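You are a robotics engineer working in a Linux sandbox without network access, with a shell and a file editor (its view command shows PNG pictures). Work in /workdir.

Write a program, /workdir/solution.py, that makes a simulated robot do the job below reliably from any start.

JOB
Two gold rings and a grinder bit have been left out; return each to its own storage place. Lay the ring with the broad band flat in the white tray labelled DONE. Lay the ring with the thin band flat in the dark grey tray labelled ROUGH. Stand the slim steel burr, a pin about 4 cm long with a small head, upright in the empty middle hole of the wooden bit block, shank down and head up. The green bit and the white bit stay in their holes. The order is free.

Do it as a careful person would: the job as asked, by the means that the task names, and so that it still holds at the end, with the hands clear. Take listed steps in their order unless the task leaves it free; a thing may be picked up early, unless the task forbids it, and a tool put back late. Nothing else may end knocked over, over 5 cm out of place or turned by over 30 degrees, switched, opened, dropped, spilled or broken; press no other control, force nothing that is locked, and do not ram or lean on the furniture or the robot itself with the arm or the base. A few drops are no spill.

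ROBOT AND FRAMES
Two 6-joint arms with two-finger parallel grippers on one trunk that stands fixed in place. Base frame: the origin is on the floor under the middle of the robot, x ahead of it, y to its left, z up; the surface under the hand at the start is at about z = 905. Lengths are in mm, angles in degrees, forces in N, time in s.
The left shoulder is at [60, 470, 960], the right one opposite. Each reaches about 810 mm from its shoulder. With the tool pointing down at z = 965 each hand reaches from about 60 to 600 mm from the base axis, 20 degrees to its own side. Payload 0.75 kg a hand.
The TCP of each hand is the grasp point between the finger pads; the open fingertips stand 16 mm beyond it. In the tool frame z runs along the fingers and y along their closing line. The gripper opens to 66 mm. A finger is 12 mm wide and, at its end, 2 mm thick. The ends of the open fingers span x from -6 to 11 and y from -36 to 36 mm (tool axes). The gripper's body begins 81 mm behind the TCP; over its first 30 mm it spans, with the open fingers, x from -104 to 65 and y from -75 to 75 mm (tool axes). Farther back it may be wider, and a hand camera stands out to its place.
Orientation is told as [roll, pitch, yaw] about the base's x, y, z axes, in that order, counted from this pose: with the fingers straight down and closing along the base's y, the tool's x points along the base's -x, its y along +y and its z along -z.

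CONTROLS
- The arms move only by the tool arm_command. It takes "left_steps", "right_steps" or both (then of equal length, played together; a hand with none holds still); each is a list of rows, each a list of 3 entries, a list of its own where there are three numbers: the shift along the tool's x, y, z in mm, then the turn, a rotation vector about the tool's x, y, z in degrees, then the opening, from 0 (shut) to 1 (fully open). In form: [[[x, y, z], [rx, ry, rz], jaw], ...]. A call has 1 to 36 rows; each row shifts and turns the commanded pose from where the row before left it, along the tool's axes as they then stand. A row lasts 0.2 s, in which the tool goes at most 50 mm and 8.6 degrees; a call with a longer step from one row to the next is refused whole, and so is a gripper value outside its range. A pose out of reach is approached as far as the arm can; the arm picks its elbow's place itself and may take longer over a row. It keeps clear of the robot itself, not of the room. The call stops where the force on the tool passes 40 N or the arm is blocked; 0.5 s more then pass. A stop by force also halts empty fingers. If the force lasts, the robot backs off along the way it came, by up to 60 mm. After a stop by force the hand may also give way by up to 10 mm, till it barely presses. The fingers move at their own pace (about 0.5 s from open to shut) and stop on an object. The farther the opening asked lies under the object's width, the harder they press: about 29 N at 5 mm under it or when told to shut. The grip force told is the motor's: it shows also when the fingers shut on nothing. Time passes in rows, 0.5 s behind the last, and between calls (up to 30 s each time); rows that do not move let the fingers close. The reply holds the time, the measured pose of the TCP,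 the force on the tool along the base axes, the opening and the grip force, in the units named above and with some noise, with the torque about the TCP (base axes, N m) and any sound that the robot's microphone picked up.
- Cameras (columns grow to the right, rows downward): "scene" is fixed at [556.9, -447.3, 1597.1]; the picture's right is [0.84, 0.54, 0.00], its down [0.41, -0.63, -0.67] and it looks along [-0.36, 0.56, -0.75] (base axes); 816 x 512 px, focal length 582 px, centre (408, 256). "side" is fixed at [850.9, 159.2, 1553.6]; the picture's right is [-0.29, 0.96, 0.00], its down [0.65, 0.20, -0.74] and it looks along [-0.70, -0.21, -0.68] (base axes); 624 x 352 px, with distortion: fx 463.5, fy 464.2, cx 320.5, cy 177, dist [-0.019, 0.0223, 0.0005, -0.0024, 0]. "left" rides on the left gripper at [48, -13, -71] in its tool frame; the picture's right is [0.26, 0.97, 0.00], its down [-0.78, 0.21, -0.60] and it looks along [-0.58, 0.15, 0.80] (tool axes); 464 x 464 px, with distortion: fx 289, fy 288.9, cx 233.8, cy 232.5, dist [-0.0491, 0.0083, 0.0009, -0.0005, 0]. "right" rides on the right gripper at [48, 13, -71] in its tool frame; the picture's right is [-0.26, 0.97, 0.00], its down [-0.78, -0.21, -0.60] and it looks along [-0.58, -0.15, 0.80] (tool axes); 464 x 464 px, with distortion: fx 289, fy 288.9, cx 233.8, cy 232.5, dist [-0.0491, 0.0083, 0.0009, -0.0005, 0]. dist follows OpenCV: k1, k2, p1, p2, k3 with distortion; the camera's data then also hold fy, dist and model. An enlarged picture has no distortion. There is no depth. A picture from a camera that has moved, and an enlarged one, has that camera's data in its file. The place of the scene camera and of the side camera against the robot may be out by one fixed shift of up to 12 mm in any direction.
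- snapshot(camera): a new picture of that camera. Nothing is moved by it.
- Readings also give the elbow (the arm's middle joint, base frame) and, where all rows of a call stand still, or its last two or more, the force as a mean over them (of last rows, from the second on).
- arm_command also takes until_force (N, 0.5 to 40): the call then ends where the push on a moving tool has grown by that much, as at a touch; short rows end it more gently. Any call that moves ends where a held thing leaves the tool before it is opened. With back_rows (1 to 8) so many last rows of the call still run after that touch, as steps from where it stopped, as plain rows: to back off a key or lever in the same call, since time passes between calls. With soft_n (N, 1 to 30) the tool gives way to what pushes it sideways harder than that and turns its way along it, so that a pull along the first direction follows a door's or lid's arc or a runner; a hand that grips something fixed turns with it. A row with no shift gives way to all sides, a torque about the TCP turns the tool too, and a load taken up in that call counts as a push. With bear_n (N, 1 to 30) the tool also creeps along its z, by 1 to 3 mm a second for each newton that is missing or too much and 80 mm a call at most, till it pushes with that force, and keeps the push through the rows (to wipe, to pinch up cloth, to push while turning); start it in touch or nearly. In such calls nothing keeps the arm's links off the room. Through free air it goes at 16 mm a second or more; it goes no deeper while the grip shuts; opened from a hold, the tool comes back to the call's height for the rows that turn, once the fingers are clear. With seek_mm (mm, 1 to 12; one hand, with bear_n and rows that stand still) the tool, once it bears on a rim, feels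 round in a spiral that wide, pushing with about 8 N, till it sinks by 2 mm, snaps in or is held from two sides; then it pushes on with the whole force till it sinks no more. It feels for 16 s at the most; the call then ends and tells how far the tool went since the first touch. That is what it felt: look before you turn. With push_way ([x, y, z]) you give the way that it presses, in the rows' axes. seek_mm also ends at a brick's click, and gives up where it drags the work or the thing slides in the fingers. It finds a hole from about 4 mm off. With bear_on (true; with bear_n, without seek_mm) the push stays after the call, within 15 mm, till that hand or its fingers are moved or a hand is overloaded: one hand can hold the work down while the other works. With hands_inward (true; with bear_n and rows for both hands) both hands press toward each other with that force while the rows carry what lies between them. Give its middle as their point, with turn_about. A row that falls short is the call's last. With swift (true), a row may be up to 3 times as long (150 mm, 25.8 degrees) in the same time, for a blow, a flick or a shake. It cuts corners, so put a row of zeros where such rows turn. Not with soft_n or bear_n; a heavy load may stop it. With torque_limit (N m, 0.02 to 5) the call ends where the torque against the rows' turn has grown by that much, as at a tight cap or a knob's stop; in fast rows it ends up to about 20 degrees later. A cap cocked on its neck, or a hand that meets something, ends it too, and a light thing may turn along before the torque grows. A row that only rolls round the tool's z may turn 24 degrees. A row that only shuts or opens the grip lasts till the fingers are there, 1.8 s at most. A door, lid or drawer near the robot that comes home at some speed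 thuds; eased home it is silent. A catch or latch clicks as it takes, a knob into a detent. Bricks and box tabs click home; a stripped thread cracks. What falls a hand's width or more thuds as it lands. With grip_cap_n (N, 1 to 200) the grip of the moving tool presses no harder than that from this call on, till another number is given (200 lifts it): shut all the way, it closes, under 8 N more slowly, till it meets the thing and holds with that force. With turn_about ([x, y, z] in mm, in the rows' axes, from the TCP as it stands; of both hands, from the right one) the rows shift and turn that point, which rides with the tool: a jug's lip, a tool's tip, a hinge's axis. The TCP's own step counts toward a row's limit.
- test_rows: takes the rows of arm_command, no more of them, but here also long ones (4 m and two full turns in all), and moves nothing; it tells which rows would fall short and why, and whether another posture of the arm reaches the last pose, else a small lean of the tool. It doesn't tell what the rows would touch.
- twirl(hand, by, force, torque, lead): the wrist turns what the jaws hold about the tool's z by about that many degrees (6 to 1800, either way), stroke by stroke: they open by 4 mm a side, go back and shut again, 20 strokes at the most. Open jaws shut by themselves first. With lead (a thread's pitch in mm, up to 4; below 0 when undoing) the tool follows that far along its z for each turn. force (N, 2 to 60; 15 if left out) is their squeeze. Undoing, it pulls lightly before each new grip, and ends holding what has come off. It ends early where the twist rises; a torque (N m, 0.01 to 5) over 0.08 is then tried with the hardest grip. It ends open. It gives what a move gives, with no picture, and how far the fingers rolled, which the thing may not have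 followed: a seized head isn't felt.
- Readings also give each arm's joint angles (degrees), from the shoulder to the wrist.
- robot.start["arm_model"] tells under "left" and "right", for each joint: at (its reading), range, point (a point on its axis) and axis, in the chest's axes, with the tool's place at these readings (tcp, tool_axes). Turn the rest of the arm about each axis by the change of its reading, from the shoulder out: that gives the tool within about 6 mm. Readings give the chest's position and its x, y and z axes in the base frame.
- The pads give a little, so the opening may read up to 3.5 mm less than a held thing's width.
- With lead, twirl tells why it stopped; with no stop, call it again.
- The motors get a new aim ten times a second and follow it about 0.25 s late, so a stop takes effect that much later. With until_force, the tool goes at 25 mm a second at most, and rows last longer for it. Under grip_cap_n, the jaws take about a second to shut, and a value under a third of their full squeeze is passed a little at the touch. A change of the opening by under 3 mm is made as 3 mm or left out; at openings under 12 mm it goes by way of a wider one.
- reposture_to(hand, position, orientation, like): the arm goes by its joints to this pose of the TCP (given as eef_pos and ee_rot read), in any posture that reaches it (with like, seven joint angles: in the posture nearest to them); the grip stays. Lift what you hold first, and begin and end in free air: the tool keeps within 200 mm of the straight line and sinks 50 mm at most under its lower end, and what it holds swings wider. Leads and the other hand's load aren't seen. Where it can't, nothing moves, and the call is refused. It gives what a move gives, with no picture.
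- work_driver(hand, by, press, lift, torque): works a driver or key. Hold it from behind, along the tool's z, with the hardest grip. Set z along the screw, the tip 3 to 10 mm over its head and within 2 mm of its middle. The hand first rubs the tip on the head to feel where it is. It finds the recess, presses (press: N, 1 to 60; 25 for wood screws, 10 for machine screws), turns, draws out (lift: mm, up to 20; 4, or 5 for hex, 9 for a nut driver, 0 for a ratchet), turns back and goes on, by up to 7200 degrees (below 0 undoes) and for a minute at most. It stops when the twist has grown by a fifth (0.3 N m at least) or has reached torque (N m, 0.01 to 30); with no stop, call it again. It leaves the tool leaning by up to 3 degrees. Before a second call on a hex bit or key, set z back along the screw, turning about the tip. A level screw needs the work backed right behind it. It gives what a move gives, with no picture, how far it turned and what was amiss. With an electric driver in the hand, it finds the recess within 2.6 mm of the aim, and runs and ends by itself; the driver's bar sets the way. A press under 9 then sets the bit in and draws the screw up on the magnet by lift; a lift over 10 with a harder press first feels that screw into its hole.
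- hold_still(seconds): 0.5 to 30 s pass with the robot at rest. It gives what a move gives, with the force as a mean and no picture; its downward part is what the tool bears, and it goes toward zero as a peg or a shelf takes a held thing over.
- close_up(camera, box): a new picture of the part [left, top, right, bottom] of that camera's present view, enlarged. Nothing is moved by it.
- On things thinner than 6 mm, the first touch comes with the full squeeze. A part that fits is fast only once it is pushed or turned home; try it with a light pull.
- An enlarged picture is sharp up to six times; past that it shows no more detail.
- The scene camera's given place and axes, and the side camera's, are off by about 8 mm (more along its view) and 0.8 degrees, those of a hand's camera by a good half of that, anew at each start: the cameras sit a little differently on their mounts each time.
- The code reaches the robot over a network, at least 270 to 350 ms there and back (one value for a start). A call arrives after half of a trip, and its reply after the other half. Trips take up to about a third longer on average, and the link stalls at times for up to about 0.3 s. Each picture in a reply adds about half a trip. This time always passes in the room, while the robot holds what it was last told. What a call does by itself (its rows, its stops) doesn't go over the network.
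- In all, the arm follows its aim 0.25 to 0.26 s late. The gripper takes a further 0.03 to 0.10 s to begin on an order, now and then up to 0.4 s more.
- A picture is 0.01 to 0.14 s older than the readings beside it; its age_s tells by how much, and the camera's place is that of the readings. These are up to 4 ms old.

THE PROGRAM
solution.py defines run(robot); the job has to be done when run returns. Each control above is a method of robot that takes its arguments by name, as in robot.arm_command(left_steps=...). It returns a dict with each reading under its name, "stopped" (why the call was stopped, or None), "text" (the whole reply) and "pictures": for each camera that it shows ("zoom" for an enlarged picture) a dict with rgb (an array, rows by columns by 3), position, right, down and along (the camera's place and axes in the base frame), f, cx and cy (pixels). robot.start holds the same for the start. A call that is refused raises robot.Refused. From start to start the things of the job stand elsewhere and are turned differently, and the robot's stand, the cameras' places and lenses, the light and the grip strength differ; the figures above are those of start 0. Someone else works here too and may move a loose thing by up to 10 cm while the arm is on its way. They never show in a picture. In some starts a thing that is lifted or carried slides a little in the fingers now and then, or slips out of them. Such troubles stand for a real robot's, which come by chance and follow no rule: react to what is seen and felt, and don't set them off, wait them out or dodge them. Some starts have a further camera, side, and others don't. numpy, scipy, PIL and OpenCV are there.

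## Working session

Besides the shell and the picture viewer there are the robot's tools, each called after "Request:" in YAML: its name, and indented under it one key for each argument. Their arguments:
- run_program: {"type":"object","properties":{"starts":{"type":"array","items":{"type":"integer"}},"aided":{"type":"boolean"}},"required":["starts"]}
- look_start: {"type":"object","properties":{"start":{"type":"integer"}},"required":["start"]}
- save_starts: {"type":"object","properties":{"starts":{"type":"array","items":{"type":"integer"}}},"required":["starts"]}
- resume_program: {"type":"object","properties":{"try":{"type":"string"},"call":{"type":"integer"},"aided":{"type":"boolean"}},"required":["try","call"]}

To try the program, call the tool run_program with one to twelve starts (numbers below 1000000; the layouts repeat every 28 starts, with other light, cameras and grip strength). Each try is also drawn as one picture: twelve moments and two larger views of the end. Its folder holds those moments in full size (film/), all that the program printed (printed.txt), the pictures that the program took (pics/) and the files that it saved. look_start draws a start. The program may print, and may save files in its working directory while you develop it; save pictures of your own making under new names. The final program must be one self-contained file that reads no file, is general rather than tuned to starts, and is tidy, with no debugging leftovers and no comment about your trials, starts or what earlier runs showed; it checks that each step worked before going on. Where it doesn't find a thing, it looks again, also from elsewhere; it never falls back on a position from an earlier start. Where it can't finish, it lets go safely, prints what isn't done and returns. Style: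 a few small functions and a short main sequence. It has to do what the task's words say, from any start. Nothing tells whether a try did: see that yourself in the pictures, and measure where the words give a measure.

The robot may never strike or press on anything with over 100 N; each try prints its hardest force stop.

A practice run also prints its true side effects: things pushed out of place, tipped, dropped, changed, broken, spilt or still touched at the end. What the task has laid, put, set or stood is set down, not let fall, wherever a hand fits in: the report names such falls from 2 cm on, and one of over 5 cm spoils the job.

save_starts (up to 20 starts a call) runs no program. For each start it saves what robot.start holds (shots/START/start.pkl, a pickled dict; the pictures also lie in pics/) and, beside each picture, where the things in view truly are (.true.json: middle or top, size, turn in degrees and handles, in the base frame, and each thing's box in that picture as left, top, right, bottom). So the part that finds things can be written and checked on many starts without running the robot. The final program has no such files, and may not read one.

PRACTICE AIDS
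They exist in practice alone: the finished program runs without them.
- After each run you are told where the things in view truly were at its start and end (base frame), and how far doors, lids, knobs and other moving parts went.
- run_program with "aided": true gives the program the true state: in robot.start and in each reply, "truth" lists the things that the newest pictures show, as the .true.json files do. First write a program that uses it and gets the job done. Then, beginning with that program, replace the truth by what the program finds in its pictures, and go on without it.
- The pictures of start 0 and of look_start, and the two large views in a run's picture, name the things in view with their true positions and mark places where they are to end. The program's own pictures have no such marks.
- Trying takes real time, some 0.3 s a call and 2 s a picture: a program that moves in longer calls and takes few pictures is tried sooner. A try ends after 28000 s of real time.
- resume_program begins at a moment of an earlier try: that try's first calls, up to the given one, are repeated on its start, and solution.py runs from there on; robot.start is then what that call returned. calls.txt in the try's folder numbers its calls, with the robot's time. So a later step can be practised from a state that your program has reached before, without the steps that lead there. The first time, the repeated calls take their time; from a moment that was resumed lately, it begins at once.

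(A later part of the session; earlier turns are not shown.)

Request:
run_program:
  starts: [3012,3013,3014,3015,3016,3017,3018,3019]

```text
start 3012: the program ran to its end; ended at 560 s after 332 calls; force stops 0; side effects: none; picture: runs/045_start3012/film.png
truly, at the start (base frame, mm): broad cast ring middle [232.0, 188.0, 908.0], turned 24.0 degrees; white ring tray top [373.0, 153.0, 908.0], turned -88.0 degrees; rough ring middle [305.0, 71.0, 907.0], turned -60.0 degrees; grey ring tray top [400.0, -12.0, 908.0], turned -178.0 degrees; steel burr bit middle [339.0, -100.0, 908.0], turned 90.0 degrees; bit block middle hole top [412.0, -184.0, 915.0], turned -104.0 degrees; white ring tray middle [373.0, 153.0, 913.0], turned -88.0 degrees; green rubber point middle [418.0, -156.0, 936.0], turned -104.0 degrees; grey ring tray middle [400.0, -12.0, 913.0], turned -178.0 degrees; white felt bob middle [405.0, -213.0, 935.0], turned -104.0 degrees; wooden bit block middle [412.0, -184.0, 915.0], turned -104.0 degrees; wooden ring stick middle [518.0, 60.0, 916.0], turned 94.0 degrees; blow gun trigger middle [522.0, -213.0, 914.0], turned to -0.0 degrees (shut 0.0, open 14.0); blue blow gun middle [546.0, -185.0, 914.0], turned 90.0 degrees; yellow polishing cloth middle [602.0, 202.0, 906.0], its own corners [[690.0, 118.0, 906.0], [686.0, 285.0, 907.0], [519.0, 283.0, 908.0], [522.0, 117.0, 906.0]], 100% lying open; red rouge bar middle [600.0, -10.0, 916.0], turned 100.0 degrees
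truly, at the end (base frame, mm): broad cast ring middle [368.0, 157.0, 912.0], turned 46.0 degrees; white ring tray top [371.0, 150.0, 908.0], turned -88.0 degrees; rough ring middle [405.0, -13.0, 911.0], turned -8.0 degrees; grey ring tray top [397.0, -14.0, 908.0], turned -178.0 degrees; steel burr bit middle [412.0, -183.0, 934.0], turned 68.0 degrees; bit block middle hole top [412.0, -184.0, 915.0], turned -104.0 degrees; white felt bob middle [405.0, -213.0, 935.0], turned -104.0 degrees; wooden bit block middle [412.0, -184.0, 915.0], turned -104.0 degrees; white ring tray middle [371.0, 150.0, 913.0], turned -88.0 degrees; green rubber point middle [418.0, -155.0, 935.0], turned -104.0 degrees; red air cock middle [558.0, -520.0, 967.0], turned to 90.0 degrees (shut 0.0, open 90.0); bench scale tare button middle [534.0, 525.0, 924.0], slid to -0.0 (shut 0.0, open 2.0); blow gun trigger middle [522.0, -213.0, 914.0], turned to -0.0 degrees (shut 0.0, open 14.0); blue blow gun middle [546.0, -185.0, 914.0], turned 90.0 degrees; blue blow gun hose middle [618.0, -298.0, 910.0]; yellow polishing cloth middle [602.0, 202.0, 906.0], its own corners [[690.0, 118.0, 906.0], [686.0, 285.0, 907.0], [519.0, 283.0, 908.0], [522.0, 117.0, 906.0]], 100% lying open
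truly, parts that move: blow gun trigger turns from 0 (shut) to 14 (open) degrees: -0 at the start, -0 to -0 on the way, -0 at the end; red air cock turns from 0 (shut) to 90 (open) degrees: 90 at the start, 90 to 90 on the way, 90 at the end; bench scale tare button slides from 0 (shut) to 2 (open) mm: -0 at the start, -0 to -0 on the way, -0 at the end
Note: what was taken for the white tray is the grey tray.
Note: what was taken for the broad ring is the thin ring.

start 3013: the program ran to its end; ended at 478 s after 280 calls; force stops 0; side effects: none; picture: runs/045_start3013/film.png
truly, at the start (base frame, mm): broad cast ring middle [303.0, 95.0, 908.0], turned -120.0 degrees; white ring tray top [341.0, 275.0, 908.0], turned 176.0 degrees; rough ring middle [247.0, -1.0, 907.0], turned -111.0 degrees; grey ring tray top [418.0, 57.0, 908.0], turned -97.0 degrees; steel burr bit middle [339.0, -100.0, 908.0], turned 90.0 degrees; bit block middle hole top [412.0, -195.0, 915.0], turned 149.0 degrees; white felt bob middle [386.0, -179.0, 935.0], turned 149.0 degrees; white ring tray middle [341.0, 275.0, 913.0], turned 176.0 degrees; wooden bit block middle [412.0, -195.0, 915.0], turned 149.0 degrees; grey ring tray middle [418.0, 57.0, 913.0], turned -97.0 degrees; green rubber point middle [437.0, -209.0, 936.0], turned 149.0 degrees; wooden ring stick middle [518.0, 60.0, 916.0], turned 94.0 degrees; blow gun trigger middle [522.0, -213.0, 914.0], turned to -0.0 degrees (shut 0.0, open 14.0); blue blow gun middle [546.0, -185.0, 914.0], turned 90.0 degrees; red rouge bar middle [600.0, -10.0, 916.0], turned 100.0 degrees; yellow polishing cloth middle [602.0, 202.0, 906.0], its own corners [[690.0, 118.0, 906.0], [686.0, 285.0, 907.0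], [519.0, 283.0, 908.0], [522.0, 117.0, 906.0]], 100% lying open
truly, at the end (base frame, mm): broad cast ring middle [338.0, 272.0, 912.0], turned -94.0 degrees; white ring tray top [339.0, 271.0, 908.0], turned 176.0 degrees; rough ring middle [418.0, 55.0, 911.0], turned -88.0 degrees; grey ring tray top [418.0, 57.0, 908.0], turned -97.0 degrees; steel burr bit middle [410.0, -197.0, 934.0], turned 157.0 degrees; bit block middle hole top [411.0, -196.0, 915.0], turned 149.0 degrees; white ring tray middle [339.0, 271.0, 913.0], turned 176.0 degrees; white felt bob middle [386.0, -181.0, 935.0], turned 149.0 degrees; green rubber point middle [437.0, -210.0, 936.0], turned 149.0 degrees; wooden bit block middle [411.0, -196.0, 915.0], turned 149.0 degrees; bench scale tare button middle [534.0, 525.0, 924.0], slid to -0.0 (shut 0.0, open 2.0); red air cock middle [558.0, -520.0, 967.0], turned to 90.0 degrees (shut 0.0, open 90.0); blow gun trigger middle [522.0, -213.0, 914.0], turned to -0.0 degrees (shut 0.0, open 14.0); blue blow gun middle [546.0, -185.0, 914.0], turned 90.0 degrees; grey ring tray middle [418.0, 57.0, 913.0], turned -97.0 degrees; blue blow gun hose middle [618.0, -298.0, 910.0]
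truly, parts that move: blow gun trigger turns from 0 (shut) to 14 (open) degrees: -0 at the start, -0 to -0 on the way, -0 at the end; bench scale tare button slides from 0 (shut) to 2 (open) mm: -0 at the start, -0 to -0 on the way, -0 at the end; press ram slides from 0 (shut) to 42 (open) mm: 0 at the start, 0 to 0 on the way, 0 at the end; red air cock turns from 0 (shut) to 90 (open) degrees: 90 at the start, 90 to 90 on the way, 90 at the end
Note: what was taken for the white tray is the grey tray.

start 3014: the program ran to its end; ended at 535 s after 330 calls; force stops 0; side effects: none; picture: runs/045_start3014/film.png
truly, at the start (base frame, mm): broad cast ring middle [283.0, 177.0, 908.0], turned -172.0 degrees; white ring tray top [379.0, 300.0, 908.0], turned 0.0 degrees; rough ring middle [323.0, 0.0, 907.0], turned -171.0 degrees; grey ring tray top [440.0, 50.0, 908.0], turned 90.0 degrees; steel burr bit middle [339.0, -50.0, 908.0], turned 90.0 degrees; bit block middle hole top [412.0, -240.0, 915.0], turned -59.0 degrees; green rubber point middle [396.0, -216.0, 936.0], turned -59.0 degrees; white ring tray middle [379.0, 300.0, 913.0], turned 0.0 degrees; grey ring tray middle [440.0, 50.0, 913.0], turned 90.0 degrees; wooden bit block middle [412.0, -240.0, 915.0], turned -59.0 degrees; white felt bob middle [427.0, -266.0, 935.0], turned -59.0 degrees; wooden ring stick middle [518.0, 110.0, 916.0], turned 94.0 degrees; blow gun trigger middle [522.0, -163.0, 914.0], turned to -0.0 degrees (shut 0.0, open 14.0); blue blow gun middle [546.0, -135.0, 914.0], turned 90.0 degrees; yellow polishing cloth middle [602.0, 252.0, 906.0], its own corners [[690.0, 168.0, 906.0], [686.0, 335.0, 907.0], [519.0, 333.0, 908.0], [522.0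, 167.0, 906.0]], 100% lying open; red rouge bar middle [600.0, 40.0, 916.0], turned 100.0 degrees
truly, at the end (base frame, mm): broad cast ring middle [374.0, 297.0, 912.0], turned -172.0 degrees; white ring tray top [378.0, 297.0, 908.0], turned 0.0 degrees; rough ring middle [437.0, 48.0, 911.0], turned -160.0 degrees; grey ring tray top [438.0, 48.0, 908.0], turned 90.0 degrees; steel burr bit middle [411.0, -239.0, 934.0], turned -9.0 degrees; bit block middle hole top [412.0, -240.0, 915.0], turned -59.0 degrees; white ring tray middle [378.0, 297.0, 913.0], turned 0.0 degrees; white felt bob middle [428.0, -266.0, 935.0], turned -59.0 degrees; green rubber point middle [397.0, -215.0, 936.0], turned -59.0 degrees; wooden bit block middle [412.0, -240.0, 915.0], turned -59.0 degrees; red air cock middle [558.0, -470.0, 967.0], turned to 90.0 degrees (shut 0.0, open 90.0); bench scale tare button middle [534.0, 575.0, 924.0], slid to -0.0 (shut 0.0, open 2.0); blow gun trigger middle [522.0, -163.0, 914.0], turned to -0.0 degrees (shut 0.0, open 14.0); blue blow gun middle [546.0, -135.0, 914.0], turned 90.0 degrees; vice jaw middle [232.0, -770.0, 975.0], slid to -0.0 (shut 0.0, open 80.0); cotton polishing mop middle [560.0, -656.0, 1020.0], turned to 0.0 degrees (shut 0.0, open 360.0)
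truly, parts that move: blow gun trigger turns from 0 (shut) to 14 (open) degrees: -0 at the start, -0 to -0 on the way, -0 at the end; red air cock turns from 0 (shut) to 90 (open) degrees: 90 at the start, 90 to 90 on the way, 90 at the end; vice jaw slides from 0 (shut) to 80 (open) mm: -0 at the start, -0 to -0 on the way, -0 at the end; cotton polishing mop turns from 0 (shut) to 360 (open) degrees: 0 at the start, 0 to 0 on the way, 0 at the end; bench scale tare button slides from 0 (shut) to 2 (open) mm: -0 at the start, -0 to -0 on the way, -0 at the end
Note: what was taken for the broad ring is the thin ring.

start 3015: the program ran to its end; ended at 712 s after 412 calls; force stops 0; side effects: none; picture: runs/045_start3015/film.png
truly, at the start (base frame, mm): broad cast ring middle [264.0, 71.0, 908.0], turned 50.0 degrees; white ring tray top [415.0, 244.0, 908.0], turned -81.0 degrees; rough ring middle [286.0, -13.0, 907.0], turned -45.0 degrees; grey ring tray top [407.0, -18.0, 908.0], turned -173.0 degrees; steel burr bit middle [339.0, -100.0, 908.0], turned 90.0 degrees; bit block middle hole top [424.0, -252.0, 915.0], turned -91.0 degrees; grey ring tray middle [407.0, -18.0, 913.0], turned -173.0 degrees; green rubber point middle [424.0, -223.0, 936.0], turned -91.0 degrees; white ring tray middle [415.0, 244.0, 913.0], turned -81.0 degrees; white felt bob middle [424.0, -282.0, 935.0], turned -91.0 degrees; wooden bit block middle [424.0, -252.0, 915.0], turned -91.0 degrees; wooden ring stick middle [518.0, 60.0, 916.0], turned 94.0 degrees; blow gun trigger middle [522.0, -213.0, 914.0], turned to -0.0 degrees (shut 0.0, open 14.0); blue blow gun middle [546.0, -185.0, 914.0], turned 90.0 degrees; red rouge bar middle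 [600.0, -10.0, 916.0], turned 100.0 degrees; yellow polishing cloth middle [602.0, 203.0, 906.0], its own corners [[690.0, 118.0, 906.0], [686.0, 286.0, 907.0], [519.0, 284.0, 908.0], [522.0, 117.0, 906.0]], 100% lying open
truly, at the end (base frame, mm): broad cast ring middle [411.0, 246.0, 912.0], turned 86.0 degrees; white ring tray top [415.0, 245.0, 908.0], turned -81.0 degrees; rough ring middle [389.0, -28.0, 911.0], turned -52.0 degrees; grey ring tray top [408.0, -19.0, 908.0], turned -173.0 degrees; steel burr bit middle [426.0, -252.0, 934.0], turned 148.0 degrees; bit block middle hole top [425.0, -251.0, 915.0], turned -91.0 degrees; white felt bob middle [425.0, -281.0, 935.0], turned -91.0 degrees; white ring tray middle [415.0, 245.0, 913.0], turned -81.0 degrees; green rubber point middle [425.0, -222.0, 936.0], turned -91.0 degrees; wooden bit block middle [425.0, -251.0, 915.0], turned -91.0 degrees; bench scale tare button middle [534.0, 525.0, 924.0], slid to -0.0 (shut 0.0, open 2.0); red air cock middle [558.0, -520.0, 967.0], turned to 90.0 degrees (shut 0.0, open 90.0); blow gun trigger middle [522.0, -213.0, 914.0], turned to -0.0 degrees (shut 0.0, open 14.0); blue blow gun middle [546.0, -185.0, 914.0], turned 90.0 degrees; blue blow gun hose middle [618.0, -298.0, 910.0]; yellow polishing cloth middle [602.0, 203.0, 906.0], its own corners [[690.0, 118.0, 906.0], [686.0, 286.0, 907.0], [519.0, 284.0, 908.0], [522.0, 117.0, 906.0]], 100% lying open
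truly, parts that move: blow gun trigger turns from 0 (shut) to 14 (open) degrees: -0 at the start, -0 to -0 on the way, -0 at the end; red air cock turns from 0 (shut) to 90 (open) degrees: 90 at the start, 90 to 90 on the way, 90 at the end; bench scale tare button slides from 0 (shut) to 2 (open) mm: -0 at the start, -0 to -0 on the way, -0 at the end; press ram slides from 0 (shut) to 42 (open) mm: 0 at the start, 0 to 0 on the way, 0 at the end
Note: what was taken for the white tray is the grey tray.
Note: what was taken for the broad ring is the thin ring.
Note: the burr's shank is not where it should be.

start 3016: the program ran to its end; ended at 703 s after 417 calls; force stops 0; side effects: none; picture: runs/045_start3016/film.png
truly, at the start (base frame, mm): broad cast ring middle [313.0, 169.0, 908.0], turned 75.0 degrees; white ring tray top [425.0, 340.0, 908.0], turned -58.0 degrees; rough ring middle [330.0, 21.0, 907.0], turned 22.0 degrees; grey ring tray top [461.0, 84.0, 908.0], turned 0.0 degrees; steel burr bit middle [389.0, -50.0, 908.0], turned 90.0 degrees; bit block middle hole top [408.0, -138.0, 915.0], turned 118.0 degrees; white felt bob middle [394.0, -112.0, 935.0], turned 118.0 degrees; wooden bit block middle [408.0, -138.0, 915.0], turned 118.0 degrees; green rubber point middle [423.0, -163.0, 936.0], turned 118.0 degrees; grey ring tray middle [461.0, 84.0, 913.0], turned 0.0 degrees; white ring tray middle [425.0, 340.0, 913.0], turned -58.0 degrees; wooden ring stick middle [568.0, 110.0, 916.0], turned 94.0 degrees; blow gun trigger middle [572.0, -163.0, 914.0], turned to -0.0 degrees (shut 0.0, open 14.0); blue blow gun middle [596.0, -135.0, 914.0], turned 90.0 degrees; yellow polishing cloth middle [652.0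, 252.0, 906.0], its own corners [[740.0, 168.0, 906.0], [736.0, 335.0, 907.0], [569.0, 333.0, 908.0], [572.0, 167.0, 906.0]], 100% lying open; red rouge bar middle [650.0, 40.0, 916.0], turned 100.0 degrees
truly, at the end (base frame, mm): broad cast ring middle [420.0, 345.0, 912.0], turned 116.0 degrees; white ring tray top [425.0, 340.0, 908.0], turned -58.0 degrees; rough ring middle [459.0, 87.0, 911.0], turned 37.0 degrees; grey ring tray top [461.0, 84.0, 908.0], turned 0.0 degrees; steel burr bit middle [409.0, -138.0, 934.0], turned 124.0 degrees; bit block middle hole top [408.0, -138.0, 915.0], turned 118.0 degrees; white ring tray middle [425.0, 340.0, 913.0], turned -58.0 degrees; green rubber point middle [422.0, -163.0, 936.0], turned 118.0 degrees; wooden bit block middle [408.0, -138.0, 915.0], turned 118.0 degrees; white felt bob middle [394.0, -112.0, 935.0], turned 118.0 degrees; red air cock middle [608.0, -470.0, 967.0], turned to 90.0 degrees (shut 0.0, open 90.0); grey ring tray middle [461.0, 84.0, 913.0], turned 0.0 degrees; blow gun trigger middle [572.0, -163.0, 914.0], turned to -0.0 degrees (shut 0.0, open 14.0); blue blow gun middle [596.0, -135.0, 914.0], turned 90.0 degrees
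truly, parts that move: blow gun trigger turns from 0 (shut) to 14 (open) degrees: -0 at the start, -0 to -0 on the way, -0 at the end; red air cock turns from 0 (shut) to 90 (open) degrees: 90 at the start, 90 to 90 on the way, 90 at the end; press ram slides from 0 (shut) to 42 (open) mm: 0 at the start, 0 to 0 on the way, 0 at the end; cotton polishing mop turns from 0 (shut) to 360 (open) degrees: 0 at the start, 0 to 0 on the way, 0 at the end
Note: what was taken for the white tray is the grey tray.
Note: what was taken for the broad ring is the thin ring.
Note: the fingers do not settle beside the burr.

start 3017: the program ran to its end; ended at 512 s after 317 calls; force stops 0; side effects: none; picture: runs/045_start3017/film.png
truly, at the start (base frame, mm): broad cast ring middle [357.0, 114.0, 908.0], turned 63.0 degrees; white ring tray top [449.0, 196.0, 908.0], turned 177.0 degrees; rough ring middle [309.0, -63.0, 907.0], turned -166.0 degrees; grey ring tray top [431.0, -37.0, 908.0], turned 137.0 degrees; steel burr bit middle [389.0, -150.0, 908.0], turned 90.0 degrees; bit block middle hole top [513.0, -332.0, 915.0], turned -129.0 degrees; grey ring tray middle [431.0, -37.0, 913.0], turned 137.0 degrees; white ring tray middle [449.0, 196.0, 913.0], turned 177.0 degrees; green rubber point middle [530.0, -309.0, 936.0], turned -129.0 degrees; white felt bob middle [494.0, -355.0, 935.0], turned -129.0 degrees; wooden bit block middle [513.0, -332.0, 915.0], turned -129.0 degrees; blow gun trigger middle [572.0, -263.0, 914.0], turned to -0.0 degrees (shut 0.0, open 14.0); wooden ring stick middle [568.0, 10.0, 916.0], turned 94.0 degrees; blue blow gun middle [596.0, -235.0, 914.0], turned 90.0 degrees; red rouge bar middle [650.0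, -60.0, 916.0], turned 100.0 degrees; steel ring peg middle [700.0, -150.0, 947.0], turned 90.0 degrees
truly, at the end (base frame, mm): broad cast ring middle [448.0, 193.0, 912.0], turned 74.0 degrees; white ring tray top [448.0, 194.0, 908.0], turned 177.0 degrees; rough ring middle [416.0, -44.0, 911.0], turned -175.0 degrees; grey ring tray top [431.0, -37.0, 908.0], turned 137.0 degrees; steel burr bit middle [514.0, -331.0, 934.0], turned 46.0 degrees; bit block middle hole top [514.0, -332.0, 915.0], turned -129.0 degrees; white felt bob middle [495.0, -356.0, 935.0], turned -129.0 degrees; wooden bit block middle [514.0, -332.0, 915.0], turned -129.0 degrees; green rubber point middle [531.0, -309.0, 936.0], turned -129.0 degrees; white ring tray middle [448.0, 194.0, 913.0], turned 177.0 degrees; bench scale tare button middle [584.0, 475.0, 924.0], slid to -0.0 (shut 0.0, open 2.0); blow gun trigger middle [572.0, -263.0, 914.0], turned to -0.0 degrees (shut 0.0, open 14.0); blue blow gun middle [596.0, -235.0, 914.0], turned 90.0 degrees; lot card middle [430.0, 710.0, 905.0], turned -94.0 degrees; red air cock middle [608.0, -570.0, 967.0], turned to 90.0 degrees (shut 0.0, open 90.0); grey ring tray middle [431.0, -37.0, 913.0], turned 137.0 degrees
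truly, parts that move: blow gun trigger turns from 0 (shut) to 14 (open) degrees: -0 at the start, -0 to -0 on the way, -0 at the end; red air cock turns from 0 (shut) to 90 (open) degrees: 90 at the start, 90 to 90 on the way, 90 at the end; bench scale tare button slides from 0 (shut) to 2 (open) mm: -0 at the start, -0 to -0 on the way, -0 at the end; press ram slides from 0 (shut) to 42 (open) mm: 0 at the start, 0 to 0 on the way, 0 at the end
Note: what was taken for the white tray is the grey tray.

start 3018: the program ran to its end; ended at 836 s after 531 calls; force stops 0; side effects: none; picture: runs/045_start3018/film.png
truly, at the start (base frame, mm): broad cast ring middle [281.0, 279.0, 908.0], turned -155.0 degrees; white ring tray top [401.0, 339.0, 908.0], turned 0.0 degrees; rough ring middle [303.0, 71.0, 907.0], turned 60.0 degrees; grey ring tray top [440.0, 50.0, 908.0], turned 90.0 degrees; steel burr bit middle [339.0, -50.0, 908.0], turned 90.0 degrees; bit block middle hole top [350.0, -212.0, 915.0], turned -74.0 degrees; white ring tray middle [401.0, 339.0, 913.0], turned 0.0 degrees; green rubber point middle [341.0, -184.0, 936.0], turned -74.0 degrees; grey ring tray middle [440.0, 50.0, 913.0], turned 90.0 degrees; wooden bit block middle [350.0, -212.0, 915.0], turned -74.0 degrees; white felt bob middle [358.0, -241.0, 935.0], turned -74.0 degrees; wooden ring stick middle [518.0, 110.0, 916.0], turned 94.0 degrees; blow gun trigger middle [522.0, -163.0, 914.0], turned to -0.0 degrees (shut 0.0, open 14.0); yellow polishing cloth middle [602.0, 252.0, 906.0], its own corners [[690.0, 168.0, 906.0], [686.0, 335.0, 907.0], [519.0, 333.0, 908.0], [522.0, 167.0, 906.0]], 100% lying open; blue blow gun middle [546.0,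 -135.0, 914.0], turned 90.0 degrees; red rouge bar middle [600.0, 40.0, 916.0], turned 100.0 degrees
truly, at the end (base frame, mm): broad cast ring middle [395.0, 338.0, 912.0], turned -132.0 degrees; white ring tray top [400.0, 334.0, 908.0], turned 0.0 degrees; rough ring middle [439.0, 67.0, 911.0], turned 73.0 degrees; grey ring tray top [440.0, 50.0, 908.0], turned 90.0 degrees; steel burr bit middle [351.0, -210.0, 934.0], turned 42.0 degrees; bit block middle hole top [351.0, -211.0, 915.0], turned -74.0 degrees; white felt bob middle [359.0, -240.0, 935.0], turned -74.0 degrees; white ring tray middle [400.0, 334.0, 913.0], turned 0.0 degrees; wooden bit block middle [351.0, -211.0, 915.0], turned -74.0 degrees; green rubber point middle [342.0, -184.0, 936.0], turned -74.0 degrees; red air cock middle [558.0, -470.0, 967.0], turned to 90.0 degrees (shut 0.0, open 90.0); blow gun trigger middle [522.0, -163.0, 914.0], turned to -0.0 degrees (shut 0.0, open 14.0); blue blow gun middle [546.0, -135.0, 914.0], turned 90.0 degrees; vice jaw middle [232.0, -770.0, 975.0], slid to -0.0 (shut 0.0, open 80.0); cotton polishing mop middle [560.0, -656.0, 1020.0], turned to 0.0 degrees (shut 0.0, open 360.0); yellow polishing cloth middle [602.0, 252.0, 906.0], its own corners [[690.0, 168.0, 906.0], [686.0, 335.0, 907.0], [519.0, 333.0, 908.0], [522.0, 167.0, 906.0]], 100% lying open
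truly, parts that move: blow gun trigger turns from 0 (shut) to 14 (open) degrees: -0 at the start, -0 to -0 on the way, -0 at the end; red air cock turns from 0 (shut) to 90 (open) degrees: 90 at the start, 90 to 90 on the way, 90 at the end; vice jaw slides from 0 (shut) to 80 (open) mm: -0 at the start, -0 to -0 on the way, -0 at the end; cotton polishing mop turns from 0 (shut) to 360 (open) degrees: 0 at the start, 0 to 0 on the way, 0 at the end; press ram slides from 0 (shut) to 42 (open) mm: 0 at the start, 0 to 0 on the way, 0 at the end; bench scale tare button slides from 0 (shut) to 2 (open) mm: -0 at the start, -0 to -0 on the way, -0 at the end
Note: what was taken for the broad ring is the thin ring.
Note: the burr was not gripped.

start 3019: the program ran to its end; ended at 612 s after 371 calls; force stops 0; side effects: none; picture: runs/045_start3019/film.png
truly, at the start (base frame, mm): broad cast ring middle [316.0, 227.0, 908.0], turned 122.0 degrees; white ring tray top [417.0, 336.0, 908.0], turned 5.0 degrees; rough ring middle [252.0, 54.0, 907.0], turned -12.0 degrees; grey ring tray top [399.0, 75.0, 908.0], turned 91.0 degrees; steel burr bit middle [339.0, -50.0, 908.0], turned 90.0 degrees; bit block middle hole top [430.0, -209.0, 915.0], turned 87.0 degrees; white ring tray middle [417.0, 336.0, 913.0], turned 5.0 degrees; white felt bob middle [432.0, -179.0, 935.0], turned 87.0 degrees; grey ring tray middle [399.0, 75.0, 913.0], turned 91.0 degrees; wooden bit block middle [430.0, -209.0, 915.0], turned 87.0 degrees; green rubber point middle [429.0, -238.0, 936.0], turned 87.0 degrees; wooden ring stick middle [518.0, 110.0, 916.0], turned 94.0 degrees; blow gun trigger middle [522.0, -163.0, 914.0], turned to -0.0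 degrees (shut 0.0, open 14.0); yellow polishing cloth middle [602.0, 252.0, 906.0], its own corners [[690.0, 168.0, 906.0], [686.0, 335.0, 907.0], [519.0, 333.0, 908.0], [522.0, 167.0, 906.0]], 100% lying open; blue blow gun middle [546.0, -135.0, 914.0], turned 90.0 degrees; red rouge bar middle [600.0, 40.0, 916.0], turned 100.0 degrees
truly, at the end (base frame, mm): broad cast ring middle [400.0, 349.0, 912.0], turned 148.0 degrees; white ring tray top [418.0, 340.0, 908.0], turned 5.0 degrees; rough ring middle [397.0, 71.0, 911.0], turned -4.0 degrees; grey ring tray top [396.0, 72.0, 908.0], turned 91.0 degrees; steel burr bit middle [429.0, -207.0, 934.0], turned 28.0 degrees; bit block middle hole top [430.0, -209.0, 915.0], turned 87.0 degrees; white ring tray middle [418.0, 340.0, 913.0], turned 5.0 degrees; green rubber point middle [429.0, -238.0, 936.0], turned 87.0 degrees; wooden bit block middle [430.0, -209.0, 915.0], turned 87.0 degrees; white felt bob middle [431.0, -179.0, 935.0], turned 87.0 degrees; red air cock middle [558.0, -470.0, 967.0], turned to 90.0 degrees (shut 0.0, open 90.0); blow gun trigger middle [522.0, -163.0, 914.0], turned to -0.0 degrees (shut 0.0, open 14.0); grey ring tray middle [396.0, 72.0, 913.0], turned 91.0 degrees; blue blow gun middle [546.0, -135.0, 914.0], turned 90.0 degrees; vice jaw middle [232.0, -770.0, 975.0], slid to -0.0 (shut 0.0, open 80.0); yellow polishing cloth middle [602.0, 252.0, 906.0], its own corners [[690.0, 168.0, 906.0], [686.0, 335.0, 907.0], [519.0, 333.0, 908.0], [522.0, 167.0, 906.0]], 100% lying open
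truly, parts that move: blow gun trigger turns from 0 (shut) to 14 (open) degrees: -0 at the start, -0 to -0 on the way, -0 at the end; red air cock turns from 0 (shut) to 90 (open) degrees: 90 at the start, 90 to 90 on the way, 90 at the end; vice jaw slides from 0 (shut) to 80 (open) mm: -0 at the start, -0 to -0 on the way, -0 at the end; press ram slides from 0 (shut) to 42 (open) mm: 0 at the start, 0 to 0 on the way, 0 at the end; cotton polishing mop turns from 0 (shut) to 360 (open) degrees: 0 at the start, 0 to 0 on the way, 0 at the end
Note: what was taken for the white tray is the grey tray.
```

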